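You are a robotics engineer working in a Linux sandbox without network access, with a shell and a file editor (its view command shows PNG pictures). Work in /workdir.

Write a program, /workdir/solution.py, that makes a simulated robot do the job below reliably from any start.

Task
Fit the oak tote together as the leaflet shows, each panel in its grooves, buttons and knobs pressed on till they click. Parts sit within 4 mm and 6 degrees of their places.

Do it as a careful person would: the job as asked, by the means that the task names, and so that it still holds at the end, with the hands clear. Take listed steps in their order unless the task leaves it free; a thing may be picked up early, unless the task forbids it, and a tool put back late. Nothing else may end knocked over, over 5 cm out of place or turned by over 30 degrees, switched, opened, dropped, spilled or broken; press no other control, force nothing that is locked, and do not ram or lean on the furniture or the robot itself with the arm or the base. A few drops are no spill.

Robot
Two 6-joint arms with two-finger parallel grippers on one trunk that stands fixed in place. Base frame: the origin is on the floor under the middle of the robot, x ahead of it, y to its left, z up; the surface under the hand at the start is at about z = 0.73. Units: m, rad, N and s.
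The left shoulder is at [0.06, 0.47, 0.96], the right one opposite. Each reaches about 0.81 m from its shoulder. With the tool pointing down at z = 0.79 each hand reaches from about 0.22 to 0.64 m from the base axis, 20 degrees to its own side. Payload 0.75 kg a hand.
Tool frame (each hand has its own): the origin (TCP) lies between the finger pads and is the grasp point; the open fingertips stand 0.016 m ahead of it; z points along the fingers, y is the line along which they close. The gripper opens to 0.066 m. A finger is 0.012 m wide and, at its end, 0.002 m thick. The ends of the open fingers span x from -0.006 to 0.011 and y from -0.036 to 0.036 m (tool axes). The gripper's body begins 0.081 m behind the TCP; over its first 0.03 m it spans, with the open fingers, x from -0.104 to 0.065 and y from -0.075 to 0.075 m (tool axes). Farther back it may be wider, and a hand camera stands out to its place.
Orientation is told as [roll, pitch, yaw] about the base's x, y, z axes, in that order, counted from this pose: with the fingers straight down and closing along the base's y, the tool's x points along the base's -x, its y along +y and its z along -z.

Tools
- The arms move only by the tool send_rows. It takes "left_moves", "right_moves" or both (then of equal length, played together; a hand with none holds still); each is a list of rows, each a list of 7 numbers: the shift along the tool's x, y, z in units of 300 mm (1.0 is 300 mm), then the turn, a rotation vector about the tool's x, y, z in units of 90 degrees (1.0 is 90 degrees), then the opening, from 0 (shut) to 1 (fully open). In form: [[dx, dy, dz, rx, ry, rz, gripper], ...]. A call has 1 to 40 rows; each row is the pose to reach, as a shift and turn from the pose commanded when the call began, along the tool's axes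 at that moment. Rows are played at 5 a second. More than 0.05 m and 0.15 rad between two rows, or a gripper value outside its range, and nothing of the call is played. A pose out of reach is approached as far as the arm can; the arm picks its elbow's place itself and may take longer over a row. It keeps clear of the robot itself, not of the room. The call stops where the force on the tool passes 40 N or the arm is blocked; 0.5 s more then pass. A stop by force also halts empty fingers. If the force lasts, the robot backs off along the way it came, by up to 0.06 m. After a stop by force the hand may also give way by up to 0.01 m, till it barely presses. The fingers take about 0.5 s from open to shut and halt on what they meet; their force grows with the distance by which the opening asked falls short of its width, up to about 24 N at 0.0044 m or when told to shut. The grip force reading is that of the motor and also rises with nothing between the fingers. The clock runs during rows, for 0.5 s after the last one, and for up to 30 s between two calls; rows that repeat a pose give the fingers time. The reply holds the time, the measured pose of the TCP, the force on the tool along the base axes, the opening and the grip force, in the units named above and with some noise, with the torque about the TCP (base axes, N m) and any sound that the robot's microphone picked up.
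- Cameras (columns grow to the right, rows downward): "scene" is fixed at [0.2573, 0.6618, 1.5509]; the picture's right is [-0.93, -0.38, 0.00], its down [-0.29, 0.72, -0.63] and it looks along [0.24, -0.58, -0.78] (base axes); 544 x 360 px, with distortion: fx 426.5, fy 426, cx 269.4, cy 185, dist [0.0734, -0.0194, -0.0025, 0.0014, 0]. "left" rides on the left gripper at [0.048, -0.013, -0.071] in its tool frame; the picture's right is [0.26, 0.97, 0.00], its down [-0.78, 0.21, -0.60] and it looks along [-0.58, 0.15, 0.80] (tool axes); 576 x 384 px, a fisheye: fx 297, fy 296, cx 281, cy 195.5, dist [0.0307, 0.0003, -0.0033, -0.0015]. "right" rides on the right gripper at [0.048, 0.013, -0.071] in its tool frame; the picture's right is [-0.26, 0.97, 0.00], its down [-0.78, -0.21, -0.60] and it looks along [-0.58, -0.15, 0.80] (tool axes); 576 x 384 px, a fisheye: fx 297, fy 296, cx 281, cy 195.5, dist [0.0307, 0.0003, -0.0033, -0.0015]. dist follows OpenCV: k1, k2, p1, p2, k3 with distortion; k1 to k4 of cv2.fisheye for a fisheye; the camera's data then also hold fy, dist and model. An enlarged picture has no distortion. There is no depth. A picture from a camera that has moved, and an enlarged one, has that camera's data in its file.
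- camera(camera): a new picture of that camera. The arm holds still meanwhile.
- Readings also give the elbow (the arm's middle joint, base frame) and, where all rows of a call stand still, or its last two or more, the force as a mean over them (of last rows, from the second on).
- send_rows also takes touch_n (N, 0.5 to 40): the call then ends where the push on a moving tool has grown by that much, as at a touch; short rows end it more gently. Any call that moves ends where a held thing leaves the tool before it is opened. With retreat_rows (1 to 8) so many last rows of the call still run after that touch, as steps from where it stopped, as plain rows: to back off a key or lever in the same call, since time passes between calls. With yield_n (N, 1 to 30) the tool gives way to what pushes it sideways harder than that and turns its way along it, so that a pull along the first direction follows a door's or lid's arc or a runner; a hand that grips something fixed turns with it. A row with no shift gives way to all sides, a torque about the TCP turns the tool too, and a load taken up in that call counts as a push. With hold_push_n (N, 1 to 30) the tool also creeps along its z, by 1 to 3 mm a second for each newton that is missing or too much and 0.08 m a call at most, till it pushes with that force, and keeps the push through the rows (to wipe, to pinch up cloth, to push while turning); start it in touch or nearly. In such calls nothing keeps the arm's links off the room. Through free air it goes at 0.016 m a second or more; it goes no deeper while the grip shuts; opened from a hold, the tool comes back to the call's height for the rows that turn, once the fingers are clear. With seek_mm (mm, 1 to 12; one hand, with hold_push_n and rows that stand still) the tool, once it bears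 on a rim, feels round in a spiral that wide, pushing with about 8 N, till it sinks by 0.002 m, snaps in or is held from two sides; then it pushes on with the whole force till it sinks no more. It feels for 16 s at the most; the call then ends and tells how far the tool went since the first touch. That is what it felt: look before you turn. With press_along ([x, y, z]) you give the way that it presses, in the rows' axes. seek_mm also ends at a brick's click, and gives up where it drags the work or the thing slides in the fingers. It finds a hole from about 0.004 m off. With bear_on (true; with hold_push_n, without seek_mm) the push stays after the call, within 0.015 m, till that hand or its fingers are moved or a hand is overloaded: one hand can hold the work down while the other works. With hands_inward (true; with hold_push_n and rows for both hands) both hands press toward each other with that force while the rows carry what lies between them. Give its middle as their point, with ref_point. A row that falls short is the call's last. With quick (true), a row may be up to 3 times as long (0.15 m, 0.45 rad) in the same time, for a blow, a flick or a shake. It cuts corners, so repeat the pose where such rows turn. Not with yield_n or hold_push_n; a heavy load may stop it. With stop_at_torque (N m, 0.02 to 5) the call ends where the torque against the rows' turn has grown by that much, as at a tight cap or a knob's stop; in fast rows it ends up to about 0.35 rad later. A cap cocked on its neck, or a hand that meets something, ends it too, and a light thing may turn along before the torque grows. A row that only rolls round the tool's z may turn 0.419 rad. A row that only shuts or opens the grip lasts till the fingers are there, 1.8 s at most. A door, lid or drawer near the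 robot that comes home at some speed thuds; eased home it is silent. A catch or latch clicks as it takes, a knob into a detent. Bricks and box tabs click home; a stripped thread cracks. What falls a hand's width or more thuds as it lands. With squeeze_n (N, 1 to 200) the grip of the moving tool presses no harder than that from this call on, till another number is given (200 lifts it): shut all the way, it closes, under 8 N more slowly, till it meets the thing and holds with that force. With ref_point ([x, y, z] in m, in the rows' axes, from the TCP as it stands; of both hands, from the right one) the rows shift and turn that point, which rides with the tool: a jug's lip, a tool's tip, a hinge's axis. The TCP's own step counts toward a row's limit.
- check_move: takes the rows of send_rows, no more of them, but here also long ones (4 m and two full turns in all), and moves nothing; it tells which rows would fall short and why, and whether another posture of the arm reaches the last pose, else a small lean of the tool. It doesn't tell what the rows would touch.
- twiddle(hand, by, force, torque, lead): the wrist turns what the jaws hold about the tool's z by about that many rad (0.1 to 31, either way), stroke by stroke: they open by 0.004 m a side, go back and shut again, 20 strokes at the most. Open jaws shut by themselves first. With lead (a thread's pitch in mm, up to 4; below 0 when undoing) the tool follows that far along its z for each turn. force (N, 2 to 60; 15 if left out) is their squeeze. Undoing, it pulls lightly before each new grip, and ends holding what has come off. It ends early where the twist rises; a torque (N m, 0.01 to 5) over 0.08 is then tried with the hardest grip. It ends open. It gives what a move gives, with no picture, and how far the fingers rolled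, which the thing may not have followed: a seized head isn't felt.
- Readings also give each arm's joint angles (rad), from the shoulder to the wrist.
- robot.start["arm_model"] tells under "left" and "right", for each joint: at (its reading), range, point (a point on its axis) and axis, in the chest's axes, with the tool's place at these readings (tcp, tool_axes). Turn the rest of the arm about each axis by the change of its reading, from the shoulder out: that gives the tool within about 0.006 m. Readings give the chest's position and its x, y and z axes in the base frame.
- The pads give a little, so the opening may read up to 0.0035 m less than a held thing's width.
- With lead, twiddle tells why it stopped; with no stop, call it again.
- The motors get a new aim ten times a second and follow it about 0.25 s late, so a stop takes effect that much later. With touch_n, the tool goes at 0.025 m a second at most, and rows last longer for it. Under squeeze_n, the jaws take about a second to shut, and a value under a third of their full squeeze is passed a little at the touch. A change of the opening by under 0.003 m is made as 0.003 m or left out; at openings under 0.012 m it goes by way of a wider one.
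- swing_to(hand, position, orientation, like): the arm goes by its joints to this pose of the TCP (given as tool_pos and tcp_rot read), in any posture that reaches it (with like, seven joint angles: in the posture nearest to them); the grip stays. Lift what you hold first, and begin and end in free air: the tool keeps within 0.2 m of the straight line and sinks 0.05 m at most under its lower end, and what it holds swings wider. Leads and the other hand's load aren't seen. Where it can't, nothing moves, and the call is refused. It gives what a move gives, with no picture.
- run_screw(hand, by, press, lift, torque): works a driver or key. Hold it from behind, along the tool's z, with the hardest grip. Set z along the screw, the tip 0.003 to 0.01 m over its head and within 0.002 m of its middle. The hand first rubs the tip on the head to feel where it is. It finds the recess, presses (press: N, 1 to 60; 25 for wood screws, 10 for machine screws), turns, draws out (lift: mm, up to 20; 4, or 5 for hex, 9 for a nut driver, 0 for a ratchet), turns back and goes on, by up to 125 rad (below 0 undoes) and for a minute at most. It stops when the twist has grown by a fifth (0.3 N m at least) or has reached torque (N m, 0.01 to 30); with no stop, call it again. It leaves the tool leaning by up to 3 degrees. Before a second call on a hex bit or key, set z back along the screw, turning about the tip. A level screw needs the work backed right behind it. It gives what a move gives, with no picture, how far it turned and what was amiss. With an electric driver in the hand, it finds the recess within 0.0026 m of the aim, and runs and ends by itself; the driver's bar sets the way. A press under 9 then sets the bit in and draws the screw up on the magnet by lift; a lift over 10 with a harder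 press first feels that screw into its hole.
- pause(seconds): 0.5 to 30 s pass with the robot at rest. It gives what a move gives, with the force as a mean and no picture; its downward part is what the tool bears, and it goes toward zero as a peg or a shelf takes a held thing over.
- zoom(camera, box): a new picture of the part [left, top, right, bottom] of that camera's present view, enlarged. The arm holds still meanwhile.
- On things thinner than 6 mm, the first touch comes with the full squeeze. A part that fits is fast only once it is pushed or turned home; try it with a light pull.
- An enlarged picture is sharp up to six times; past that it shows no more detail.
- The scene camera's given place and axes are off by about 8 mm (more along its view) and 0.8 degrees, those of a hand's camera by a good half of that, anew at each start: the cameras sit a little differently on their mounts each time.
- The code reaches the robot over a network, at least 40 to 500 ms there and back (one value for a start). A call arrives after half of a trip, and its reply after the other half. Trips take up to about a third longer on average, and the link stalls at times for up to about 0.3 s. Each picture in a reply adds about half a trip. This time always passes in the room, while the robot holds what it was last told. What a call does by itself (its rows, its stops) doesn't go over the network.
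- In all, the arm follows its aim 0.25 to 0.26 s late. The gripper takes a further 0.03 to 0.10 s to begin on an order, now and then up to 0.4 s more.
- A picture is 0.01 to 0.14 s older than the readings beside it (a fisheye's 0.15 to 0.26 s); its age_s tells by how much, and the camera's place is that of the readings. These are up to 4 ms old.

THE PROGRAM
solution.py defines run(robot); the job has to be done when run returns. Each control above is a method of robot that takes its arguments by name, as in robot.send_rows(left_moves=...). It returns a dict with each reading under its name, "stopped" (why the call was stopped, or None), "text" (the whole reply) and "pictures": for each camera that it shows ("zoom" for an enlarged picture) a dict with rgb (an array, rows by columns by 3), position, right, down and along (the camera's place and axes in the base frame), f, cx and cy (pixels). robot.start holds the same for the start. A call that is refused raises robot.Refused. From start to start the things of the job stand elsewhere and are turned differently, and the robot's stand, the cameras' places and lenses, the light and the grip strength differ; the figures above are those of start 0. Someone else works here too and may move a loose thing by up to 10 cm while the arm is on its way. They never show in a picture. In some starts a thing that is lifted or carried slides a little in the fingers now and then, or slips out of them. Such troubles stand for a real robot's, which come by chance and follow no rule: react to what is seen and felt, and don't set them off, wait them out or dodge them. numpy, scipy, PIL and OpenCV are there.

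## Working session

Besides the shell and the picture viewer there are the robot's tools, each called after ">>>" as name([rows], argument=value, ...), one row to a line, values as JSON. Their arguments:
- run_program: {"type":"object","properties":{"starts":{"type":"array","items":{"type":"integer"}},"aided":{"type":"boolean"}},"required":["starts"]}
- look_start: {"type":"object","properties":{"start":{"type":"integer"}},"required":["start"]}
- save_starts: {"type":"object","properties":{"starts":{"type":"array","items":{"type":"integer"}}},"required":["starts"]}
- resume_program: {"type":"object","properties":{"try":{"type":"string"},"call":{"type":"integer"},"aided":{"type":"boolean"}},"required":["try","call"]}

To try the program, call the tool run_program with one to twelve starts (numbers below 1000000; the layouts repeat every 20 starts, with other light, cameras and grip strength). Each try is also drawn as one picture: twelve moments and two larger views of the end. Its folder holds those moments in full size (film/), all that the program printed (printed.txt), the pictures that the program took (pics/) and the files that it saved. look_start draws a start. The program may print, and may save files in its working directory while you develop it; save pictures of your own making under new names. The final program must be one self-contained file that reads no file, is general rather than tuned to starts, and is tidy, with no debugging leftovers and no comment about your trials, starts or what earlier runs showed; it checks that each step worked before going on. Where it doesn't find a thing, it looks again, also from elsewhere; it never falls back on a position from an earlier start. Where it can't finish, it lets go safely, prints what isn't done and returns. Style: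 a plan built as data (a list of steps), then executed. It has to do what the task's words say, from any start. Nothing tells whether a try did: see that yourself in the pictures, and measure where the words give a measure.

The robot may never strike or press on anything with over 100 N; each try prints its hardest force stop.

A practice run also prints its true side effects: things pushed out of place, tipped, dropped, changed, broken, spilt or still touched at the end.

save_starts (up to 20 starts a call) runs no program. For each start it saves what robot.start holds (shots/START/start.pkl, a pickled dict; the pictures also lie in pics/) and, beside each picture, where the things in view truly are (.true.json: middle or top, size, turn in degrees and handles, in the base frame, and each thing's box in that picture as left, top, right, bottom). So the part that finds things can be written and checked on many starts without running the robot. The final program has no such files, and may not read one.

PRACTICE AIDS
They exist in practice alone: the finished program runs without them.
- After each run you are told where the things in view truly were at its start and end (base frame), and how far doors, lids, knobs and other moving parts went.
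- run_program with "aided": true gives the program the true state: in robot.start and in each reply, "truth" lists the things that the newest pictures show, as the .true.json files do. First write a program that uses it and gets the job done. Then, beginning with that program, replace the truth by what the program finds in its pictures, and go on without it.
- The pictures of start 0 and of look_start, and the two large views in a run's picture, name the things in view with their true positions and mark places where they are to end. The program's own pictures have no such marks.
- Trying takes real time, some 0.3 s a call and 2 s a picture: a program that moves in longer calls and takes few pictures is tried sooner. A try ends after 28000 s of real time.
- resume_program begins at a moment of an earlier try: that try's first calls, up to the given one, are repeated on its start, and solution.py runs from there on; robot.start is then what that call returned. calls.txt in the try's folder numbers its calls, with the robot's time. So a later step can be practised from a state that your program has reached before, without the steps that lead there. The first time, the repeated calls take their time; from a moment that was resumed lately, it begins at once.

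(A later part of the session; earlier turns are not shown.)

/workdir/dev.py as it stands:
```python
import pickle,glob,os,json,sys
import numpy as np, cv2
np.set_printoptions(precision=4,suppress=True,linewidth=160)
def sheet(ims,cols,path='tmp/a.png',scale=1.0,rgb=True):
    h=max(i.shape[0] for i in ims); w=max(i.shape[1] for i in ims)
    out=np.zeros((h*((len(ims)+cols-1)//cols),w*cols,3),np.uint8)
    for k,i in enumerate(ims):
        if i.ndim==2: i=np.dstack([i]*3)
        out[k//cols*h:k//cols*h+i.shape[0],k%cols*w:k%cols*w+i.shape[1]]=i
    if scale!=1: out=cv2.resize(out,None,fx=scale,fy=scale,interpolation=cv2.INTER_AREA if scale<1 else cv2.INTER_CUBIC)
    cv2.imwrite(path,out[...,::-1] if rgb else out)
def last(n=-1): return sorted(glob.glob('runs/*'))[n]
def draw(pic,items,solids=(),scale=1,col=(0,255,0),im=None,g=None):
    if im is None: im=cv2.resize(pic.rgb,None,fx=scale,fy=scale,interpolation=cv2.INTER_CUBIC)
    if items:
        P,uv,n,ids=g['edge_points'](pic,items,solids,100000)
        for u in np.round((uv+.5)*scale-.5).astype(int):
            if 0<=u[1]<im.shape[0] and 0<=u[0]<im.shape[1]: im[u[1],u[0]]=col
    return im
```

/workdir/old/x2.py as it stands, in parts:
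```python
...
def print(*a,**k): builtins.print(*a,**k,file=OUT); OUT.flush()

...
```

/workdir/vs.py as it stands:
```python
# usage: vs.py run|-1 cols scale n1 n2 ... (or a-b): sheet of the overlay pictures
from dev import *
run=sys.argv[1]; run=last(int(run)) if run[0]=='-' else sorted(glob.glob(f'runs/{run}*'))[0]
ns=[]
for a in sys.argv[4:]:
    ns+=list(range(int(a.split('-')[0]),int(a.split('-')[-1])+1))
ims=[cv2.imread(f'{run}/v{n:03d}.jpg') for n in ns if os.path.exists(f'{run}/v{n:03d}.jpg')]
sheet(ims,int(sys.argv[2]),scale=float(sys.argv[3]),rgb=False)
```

```bash
cd /workdir; cat $(ls -d runs/* | tail -1)/out.txt | cut -c1-400; python vs.py -1 5 .65 1-20
```

```text
0.5833789012770365 [354.8 161.7 754.9] [420.8 127.8 758.9] p[ 0.  0. 35.] z[ 0.   0.4 -0.9] t25u
pick fit [ 0.1  0.2  1.1  0.2  0.1 -0.1] 0.56 46
at [-0.6  0.7 -0.6 -0.1  0.1  0.1] t77.6 F[-4.9, 3.4, 3.6] gap 46.1 gf 0.0 []
shut [-1.2  1.  -0.6 -0.1 -0.1  0.1] t79.7 F[-3.9, 3.9, 3.4] gap 25.2 gf 23.6 []
lifted t82.0 F[0.4, -1.1, -6.9] gap 25.2 gf 23.9 []
hold [-1.3 -0.  -0.3  0.3 -0.1 -0.4] 0.48 37 sd [0.4 1.2 0.5 1.3 0.6 2. ]
  in hand [-0.  -0.   0.   0.2  0.4 -0. ] 0.46 52 sd [1.  0.3 0.6 0.5 1.4 1.4]
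hover base [ 0.8  0.  -1.4 -0.2 -0.4 -0.2] 0.65 tip rel hole [ 0.4 -1.6 10.3 -0.8 -0.3  0.1]
==== p 0 0
settled [-0.3  0.2  3.  -0.1  0.3 -0.2] t99.4 F[-0.3, -2.3, 4.6] gap 25.2 gf 24.1 []
down -3 [ 0.9 -0.5 -3.  -0.  -0.1 -0.1] t101.3 F[1.4, -1.2, 3.8] gap 25.2 gf 24.2 []
down -6 [ 0.9 -0.4 -6.5 -0.1  0.  -0.2] t102.9 F[-0.3, -2.1, 3.1] gap 25.2 gf 23.9 []
  in hand [ 0.4 -0.3 -0.5 -0.7 -0.  -0.7] 0.48 47 sd [1.1 0.3 0.7 0.6 1.9 1.5]
after base [ 0.9  0.2 -0.7 -0.  -0.4 -0.1] 0.72 tip rel hole [ 0.1 -1.5 -7.9 -0.1  0.1  0.7]
  in hand [-0.   0.1  0.2  0.  -0.  -0.1] 0.46 52 sd [1.  0.3 0.6 0.5 1.4 1.4]
hover base [-0.3  0.7 -1.2 -0.2 -0.4 -0. ] 0.66 tip rel hole [ 0.4 -0.6  9.8 -0.1  0.2  0.2]
==== p 1 0
settled [-0.9 -0.4  4.1 -0.1  0.3 -0.4] t118.8 F[1.6, -2.0, 2.6] gap 25.2 gf 24.1 []
down -3 [ 0.6 -0.7 -2.8 -0.2 -0.1  0. ] t120.8 F[-0.2, -0.4, 4.4] gap 25.2 gf 24.3 []
down -6 [ 0.7 -0.6 -4.6 -0.3 -0.2  0.2] t122.3 F[-0.1, -1.3, 3.2] gap 25.2 gf 24.2 []
  in hand [ 0.3 -0.1 -0.3 -0.2  0.4 -0.8] 0.49 50 sd [1.1 0.3 0.6 0.6 1.9 1.5]
after base [-0.1  1.  -1.  -0.1 -0.4 -0. ] 0.72 tip rel hole [ 0.5 -1.6 -5.6 -0.7 -0.6  1. ]
  in hand [-0.3  0.   0.4  0.2 -0.4  1.1] 0.45 51 sd [1.1 0.3 0.6 0.5 1.4 1.5]
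hover base [-1.9  0.8 -0.2  0.1 -0.2  0.3] 0.62 tip rel hole [-0.6  1.9  9.5  0.4 -0.3 -1.5]
==== p 0 1
settled [-0.   1.1  3.5  0.1 -0.2  0.1] t135.8 F[0.9, -1.3, 3.3] gap 25.2 gf 23.8 []
down -3 [ 0.2  1.1  0.7  0.2 -0.1 -0.1] t137.8 F[-4.4, 1.8, 10.9] gap 25.2 gf 24.4 []
down -6 [ 0.2  0.7 -6.4  0.  -0.1  0.1] t139.3 F[0.0, -0.9, 3.5] gap 25.2 gf 23.6 []
  in hand [-0.  -0.  -0.3 -0.2  0.5 -0.2] 0.46 47 sd [1.1 0.3 0.7 0.6 1.9 1.4]
after base [-1.   1.6 -1.1 -0.2 -0.4  0.1] 0.74 tip rel hole [ 0.3 -1.1 -6.  -0.7  0.2  0.6]
  in hand [ 0.   0.1  0.3  0.1 -0.   0. ] 0.47 53 sd [1.  0.3 0.6 0.5 1.4 1.5]
hover base [-2.1  1.2 -0.7  0.1 -0.3  0.3] 0.6 tip rel hole [ 0.2  0.5 10.9 -0.1 -0.1  0.3]
==== p -1.7 0
settled [-3.2 -0.5  5.2 -0.2  0.2  0.1] t155.0 F[1.4, -1.0, 3.1] gap 25.2 gf 23.8 []
down -3 [-1.5  2.7  2.2  0.6  0.  -0.3] t156.9 F[-2.8, 0.7, 11.4] gap 25.2 gf 24.7 []
down -6 [-0.8  3.8  1.9  0.9 -0.1 -0.3] t158.5 F[-1.5, 1.1, 13.5] gap 25.2 gf 24.2 []
  in hand [-1.6  1.  -1.8 -1.3  2.2 -0.3] 0.26 26 sd [1.7 0.3 0.9 0.7 2.8 1.5]
after base [-2.   1.6 -0.4 -0.2 -0.   0.3] 0.65 tip rel hole [-1.3 -0.1 -1.8 -1.4  0.9  0.9]
  in hand [ 1.  -0.9  1.8  1.2 -0.2  0.7] 0.49 54 sd [1.  0.2 0.5 0.6 1.4 1.4]
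hover base [-2.8  0.9 -1.8  0.1 -0.5  0.6] 0.5 tip rel hole [ 0.9  0.3  9.1 -0.1 -0.8 -1.2]
==== p 0 -1.7
settled [ 0.  -1.4  5.1  0.   0.1  0. ] t172.8 F[1.3, -1.7, 2.8] gap 25.2 gf 24.8 []
down -3 [-1.2 -1.2 -3.  -0.2  0.2  0.2] t174.8 F[-1.1, 0.6, 3.7] gap 25.2 gf 23.9 []
down -6 [-1.3 -0.7 -5.6 -0.1  0.3  0.1] t176.3 F[0.7, 0.3, 3.9] gap 25.2 gf 24.6 []
  in hand [ 0.2 -0.1 -0.5 -0.3 -0.  -0.6] 0.56 52 sd [1.2 0.3 0.6 0.7 2.  1.4]
after base [-2.2 -1.1 -2.2 -0.3 -0.4  0.2] 0.54 tip rel hole [-3.6 -2.1 -5.8 -0.   0.6  1.2]
  in hand [-0.1  0.1  0.4  0.2 -0.2  0.5] 0.52 57 sd [1.  0.3 0.5 0.5 1.4 1.4]
hover base [-3.6 -0.8 -1.3 -0.3 -0.3  0.3] 0.4 tip rel hole [-3.3  1.  10.8  0.2  0.5 -0.1]
==== s 1.5 1.5
settled [ 0.8  0.5  3.6  0.   0.2 -0.2] t192.3 F[1.3, -1.4, 4.0] gap 25.2 gf 23.9 []
down [ 1.1  1.6  3.   0.3  0.2 -0.4] t194.0 F[-6.3, 6.2, 7.9] gap 25.2 gf 23.4 []
seek [ 7.  -0.9 -0.5  1.2 -0.6  0.7] t211.2 F[7.9, -7.1, 10.2] gap 25.2 gf 23.8 ['the left tool went since the first touch: [-0.0035, -0.0055, -0.0034]']
  in hand [-0.1 -0.  -1.8 -0.  -0.  -0.5] 0.33 33 sd [1.4 0.3 0.7 0.8 2.9 1.5]
after base [-1.   3.5 -0.3  0.1  0.2  0.1] 0.41 tip rel hole [11.3 -5.5 -0.4  1.7 -1.2  1.4]
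  in hand [-1.4  0.1 -0.3 -0.7  5.6  0.3] 0.35 41 sd [1.  0.3 0.6 0.6 2.4 1.4]
hover base [-3.3 -1.2 -1.9 -0.3 -0.4  0.4] 0.49 tip rel hole [ -0.7 -14.    8.1  -6.5   1.2   0. ]
==== s -2.5 0
settled [-1.1 -0.9  2.8 -0.2 -0.2 -0. ] t228.4 F[-1.2, -0.1, 4.0] gap 25.2 gf 23.6 []
down [-1.1  1.1  2.5  0.3 -0.2 -0.1] t230.1 F[0.3, -0.6, 6.3] gap 25.2 gf 23.9 []
seek [-0.4  9.3 -1.6  1.2 -1.  -2.8] t247.8 F[3.6, 1.5, 8.8] gap 25.2 gf 24.1 ['the left tool went since the first touch: [0.007, 0.0006, -0.0043]']
  in hand [-1.6  0.1 -0.   0.4 -1.8 -0.3] 0.32 33 sd [1.7 0.3 0.9 0.8 4.3 1.5]
after base [-3.7 -0.3 -0.7  0.1 -0.2  0.4] 0.41 tip rel hole [ 0.4 11.5 -2.4  3.  -1.8 -3.1]
  in hand [-0.  -0.1 -0.2  0.2  0.2 -0.1] 0.33 38 sd [1.3 0.2 0.9 0.6 3.6 1.4]
hover base [-2.7 -1.2 -1.9 -0.3 -0.4  0.3] 0.51 tip rel hole [ 1.2 -9.4  7.1 -1.1  0.2 -0.6]
==== s 0 2.5
settled [-0.7  1.8  3.4 -0.2  0.2 -0. ] t264.4 F[-0.8, 2.6, 2.8] gap 25.2 gf 24.0 []
down [-0.7  3.4 -0.3  0.1 -0.1  0.1] t266.1 F[-0.1, -0.4, 4.9] gap 25.2 gf 23.8 []
seek [ -4.9  -7.3 -16.5   0.5  -0.3  -3.2] t280.6 F[-3.6, 4.0, -1.9] gap 25.2 gf 24.0 ['the left tool went since the first touch: [-0.0116, 0.0052, -0.0157]', 'stopped in row 3 (left hand): it sank and bears again, or is held from two sides; the commanded pose is now the measured one']
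  in hand [-1.7  0.   1.5 -0.4  0.2  0.5] 0.32 28 sd [1.9 0.3 0.8 0.9 4.2 1.6]
after base [-2.3 -1.7 -1.9 -0.4 -0.3  0.2] 0.54 tip rel hole [ -6.2  -5.8 -17.    0.3   0.2  -3.2]
  in hand [-3.1  0.   0.3 -0.  -0.3  0.2] 0.29 33 sd [1.8 0.3 1.1 0.8 4.2 1.5]
hover base [-2.7  2.9  0.3  0.3  0.   0.1] 0.35 tip rel hole [ 6.   3.2 16.6  1.2 -1.5  0.2]
```

View /workdir/tmp/a.png

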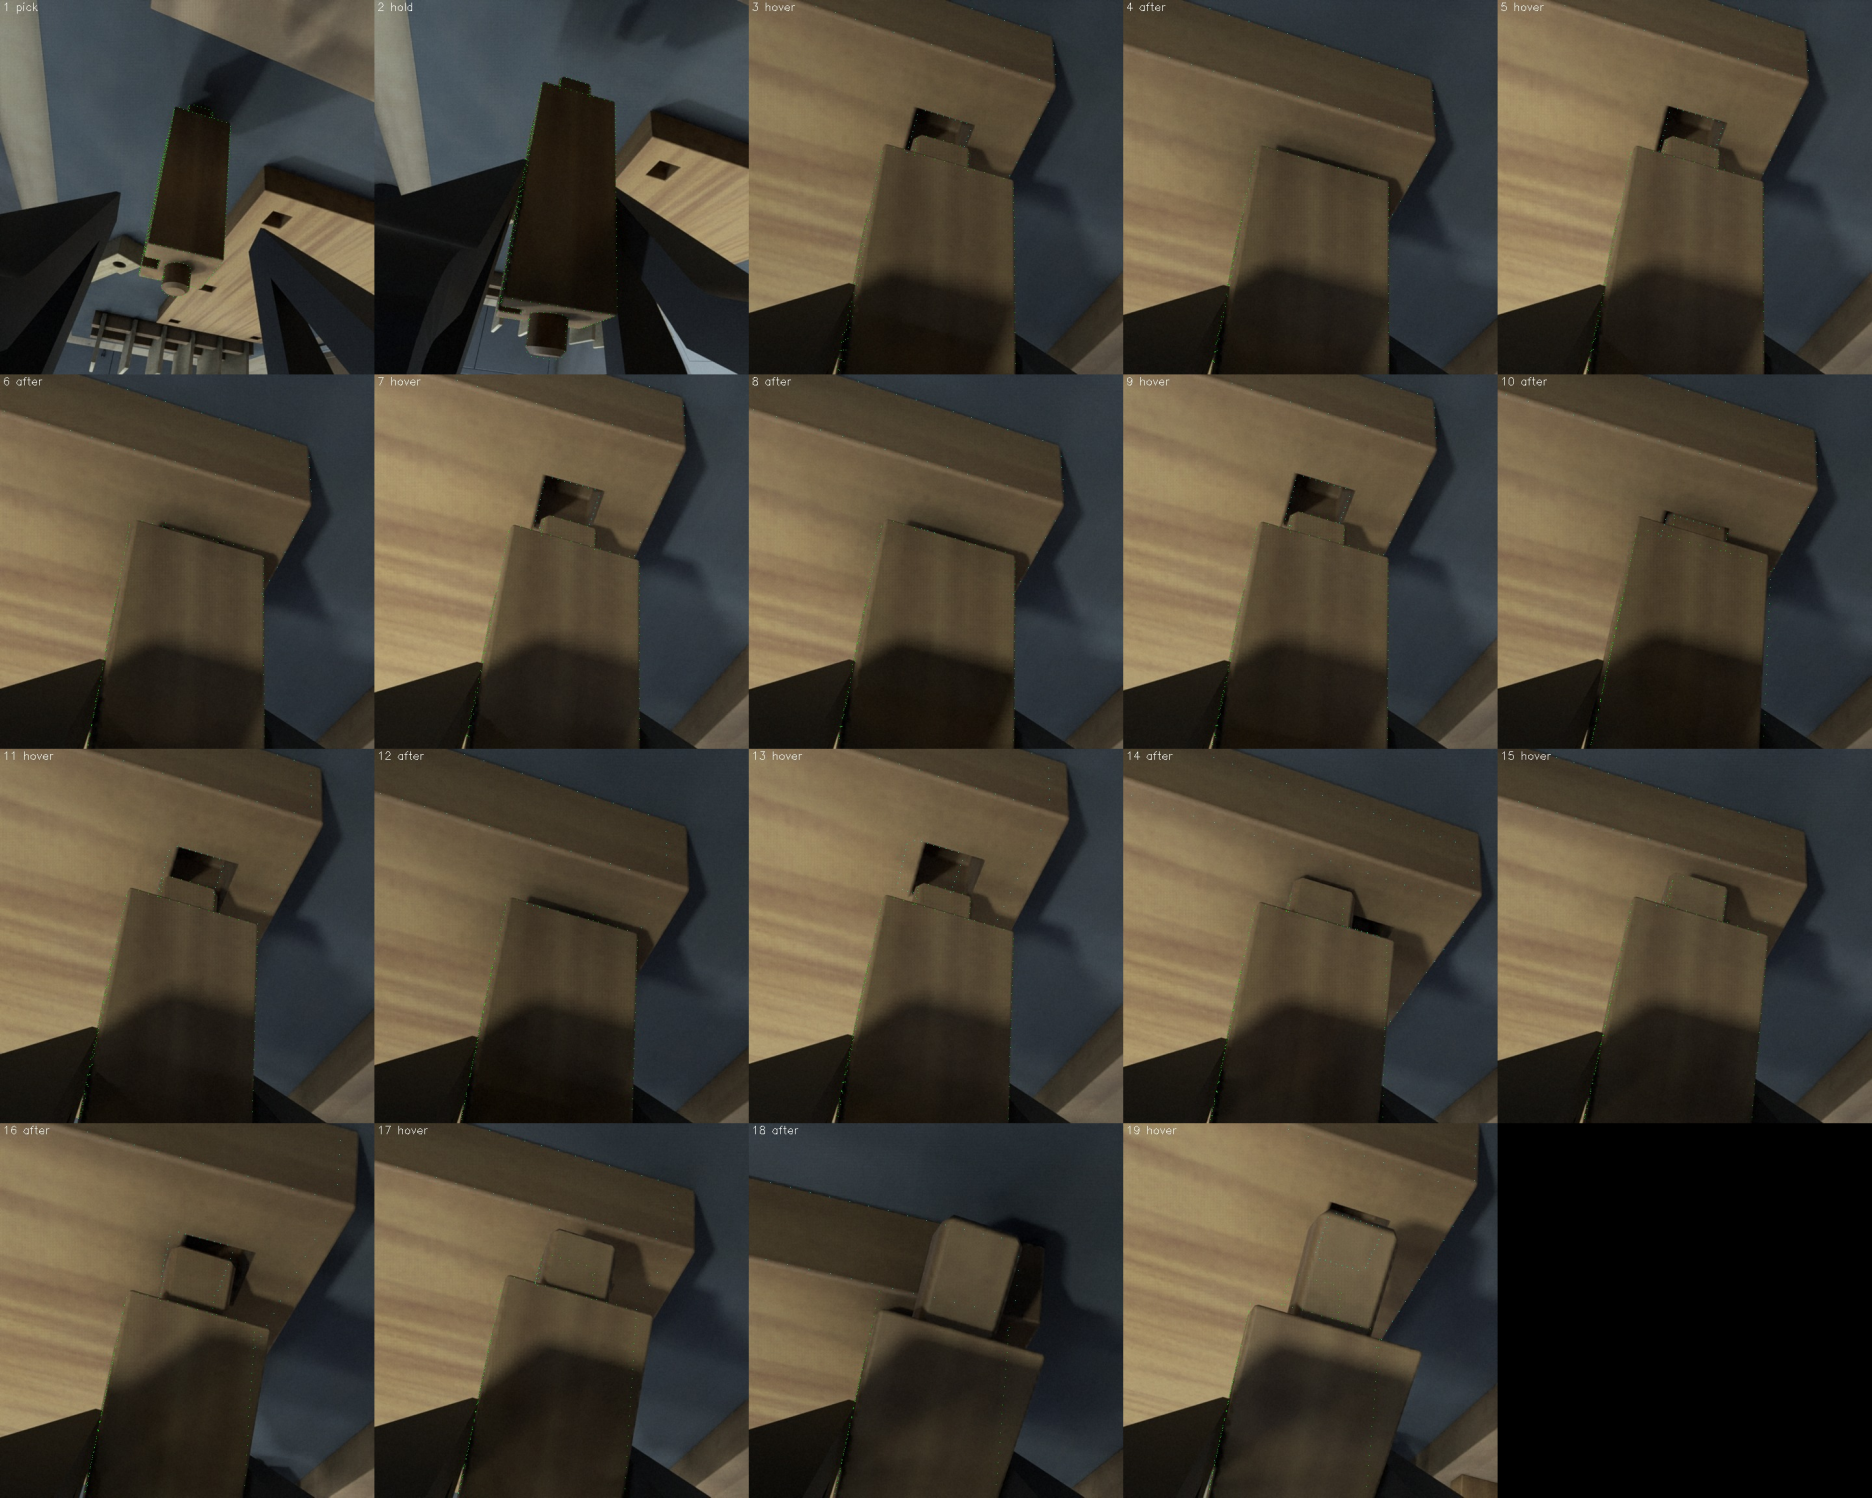

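```bash
cd /workdir && ls runs/010_start0/film runs/010_start0/pics | head -90 | tr '\n' ' '; python - <<'E'
from dev import *
fs=sorted(glob.glob('runs/010_start0/pics/*zoom.png'))
a=[cv2.imread(f) for f in (fs[15],fs[-1],fs[13])]
g=lambda x:(255*(x/255)**.7).astype(np.uint8)
o=cv2.imread('runs/010_start0/v003.jpg')
sheet([g(a[0]),g(a[1]),g(a[2]),g(o)],2,scale=1.5,rgb=False)
E
```

```text
runs/010_start0/film: 00_0s.png 01_23s.png 02_40s.png 03_61s.png 04_78s.png 05_101s.png 06_114s.png 07_136s.png 08_162s.png 09_192s.png 10_248s.png 11_288s.png  runs/010_start0/pics: 000_left.json 000_left.png 000_right.json 000_right.png 000_scene.json 000_scene.png 004_zoom.json 004_zoom.png 005_zoom.json 005_zoom.png 007_zoom.json 007_zoom.png 010_zoom.json 010_zoom.png 013_zoom.json 013_zoom.png 016_zoom.json 016_zoom.png 021_zoom.json 021_zoom.png 022_zoom.json 022_zoom.png 024_zoom.json 024_zoom.png 027_zoom.json 027_zoom.png 030_zoom.json 030_zoom.png 033_zoom.json 033_zoom.png 038_zoom.json 038_zoom.png 044_zoom.json 044_zoom.png 048_zoom.json 048_zoom.png 049_zoom.json 049_zoom.png 057_zoom.json 057_zoom.png 058_zoom.json 058_zoom.png 062_zoom.json 062_zoom.png 063_zoom.json 063_zoom.png 072_zoom.json 072_zoom.png 073_zoom.json 073_zoom.png 077_zoom.json 077_zoom.png 078_zoom.json 078_zoom.png 085_zoom.json 085_zoom.png 086_zoom.json 086_zoom.png 090_zoom.json 090_zoom.png 091_zoom.json 091_zoom.png 099_zoom.json 099_zoom.png 100_zoom.json 100_zoom.png 104_zoom.json 104_zoom.png 105_zoom.json 105_zoom.png 112_zoom.json 112_zoom.png 113_zoom.json 113_zoom.png 116_zoom.json 
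```

View /workdir/tmp/a.png

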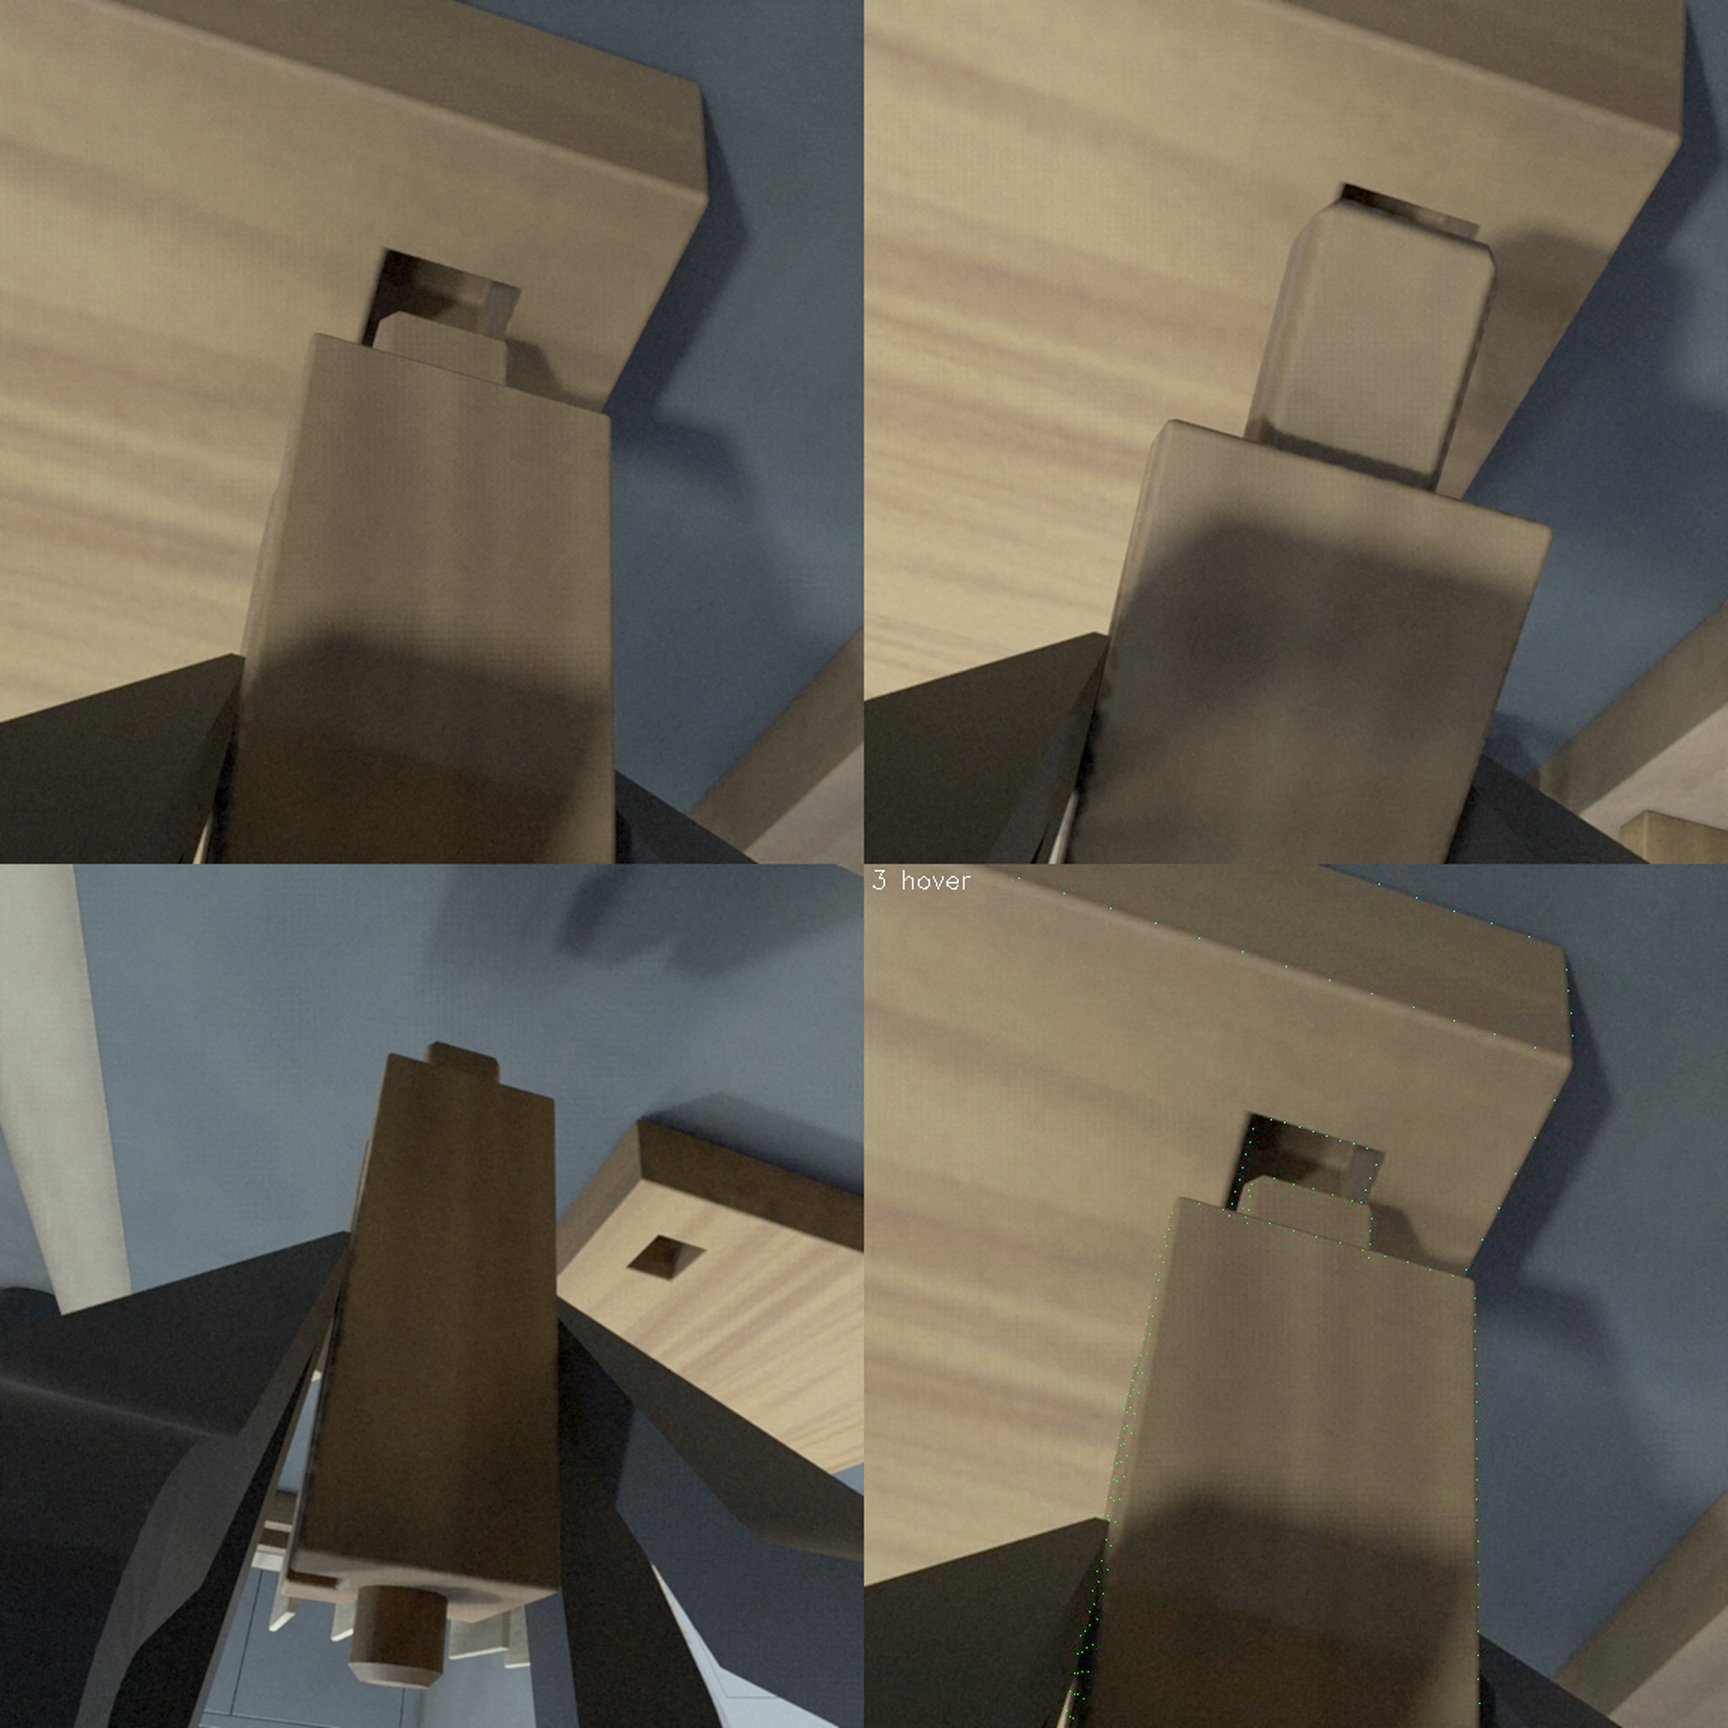

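```bash
cd /workdir && python - <<'E'
from dev import *
a,b=(cv2.imread(f'runs/010_start0/film/{n}') for n in('05_101s.png','11_288s.png')); print(a.shape)
d=np.clip(128+2*(a.astype(int)-b),0,255).astype(np.uint8)
sheet([a,d],2,scale=1.5,rgb=False)
E
```

```text
(400, 640, 3)
```

View /workdir/tmp/a.png

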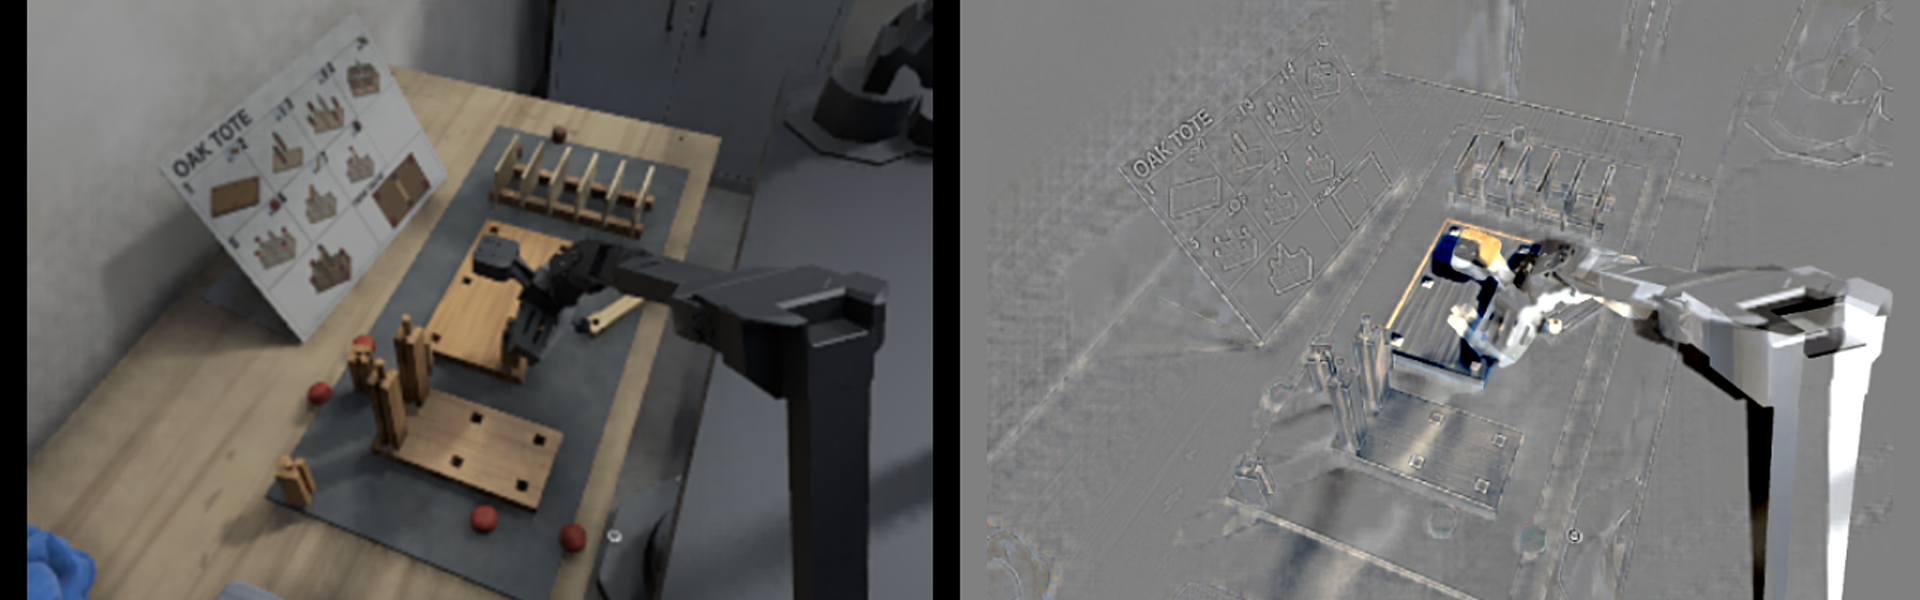

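```bash
cd /workdir; ls; wc -l src/*.py x_*.py
```

```text
__pycache__
ba.py
dev.py
load.py
mk.sh
old
pics
runs
shots
solution.py
src
start0
t_feas.py
tmp
vs.py
x_cal.py
x_com.py
x_dbg.py
x_e1.py
x_truth.py
  177 src/a_geom.py
  112 src/b_kin.py
  247 src/c_fit.py
  133 src/d_kit.py
  220 src/e_arm.py
  103 src/f_room.py
   36 src/g_find.py
  118 src/h_plan.py
   23 src/i_hands.py
   40 x_cal.py
   55 x_com.py
   13 x_dbg.py
   32 x_e1.py
    1 x_truth.py
 1310 total
```

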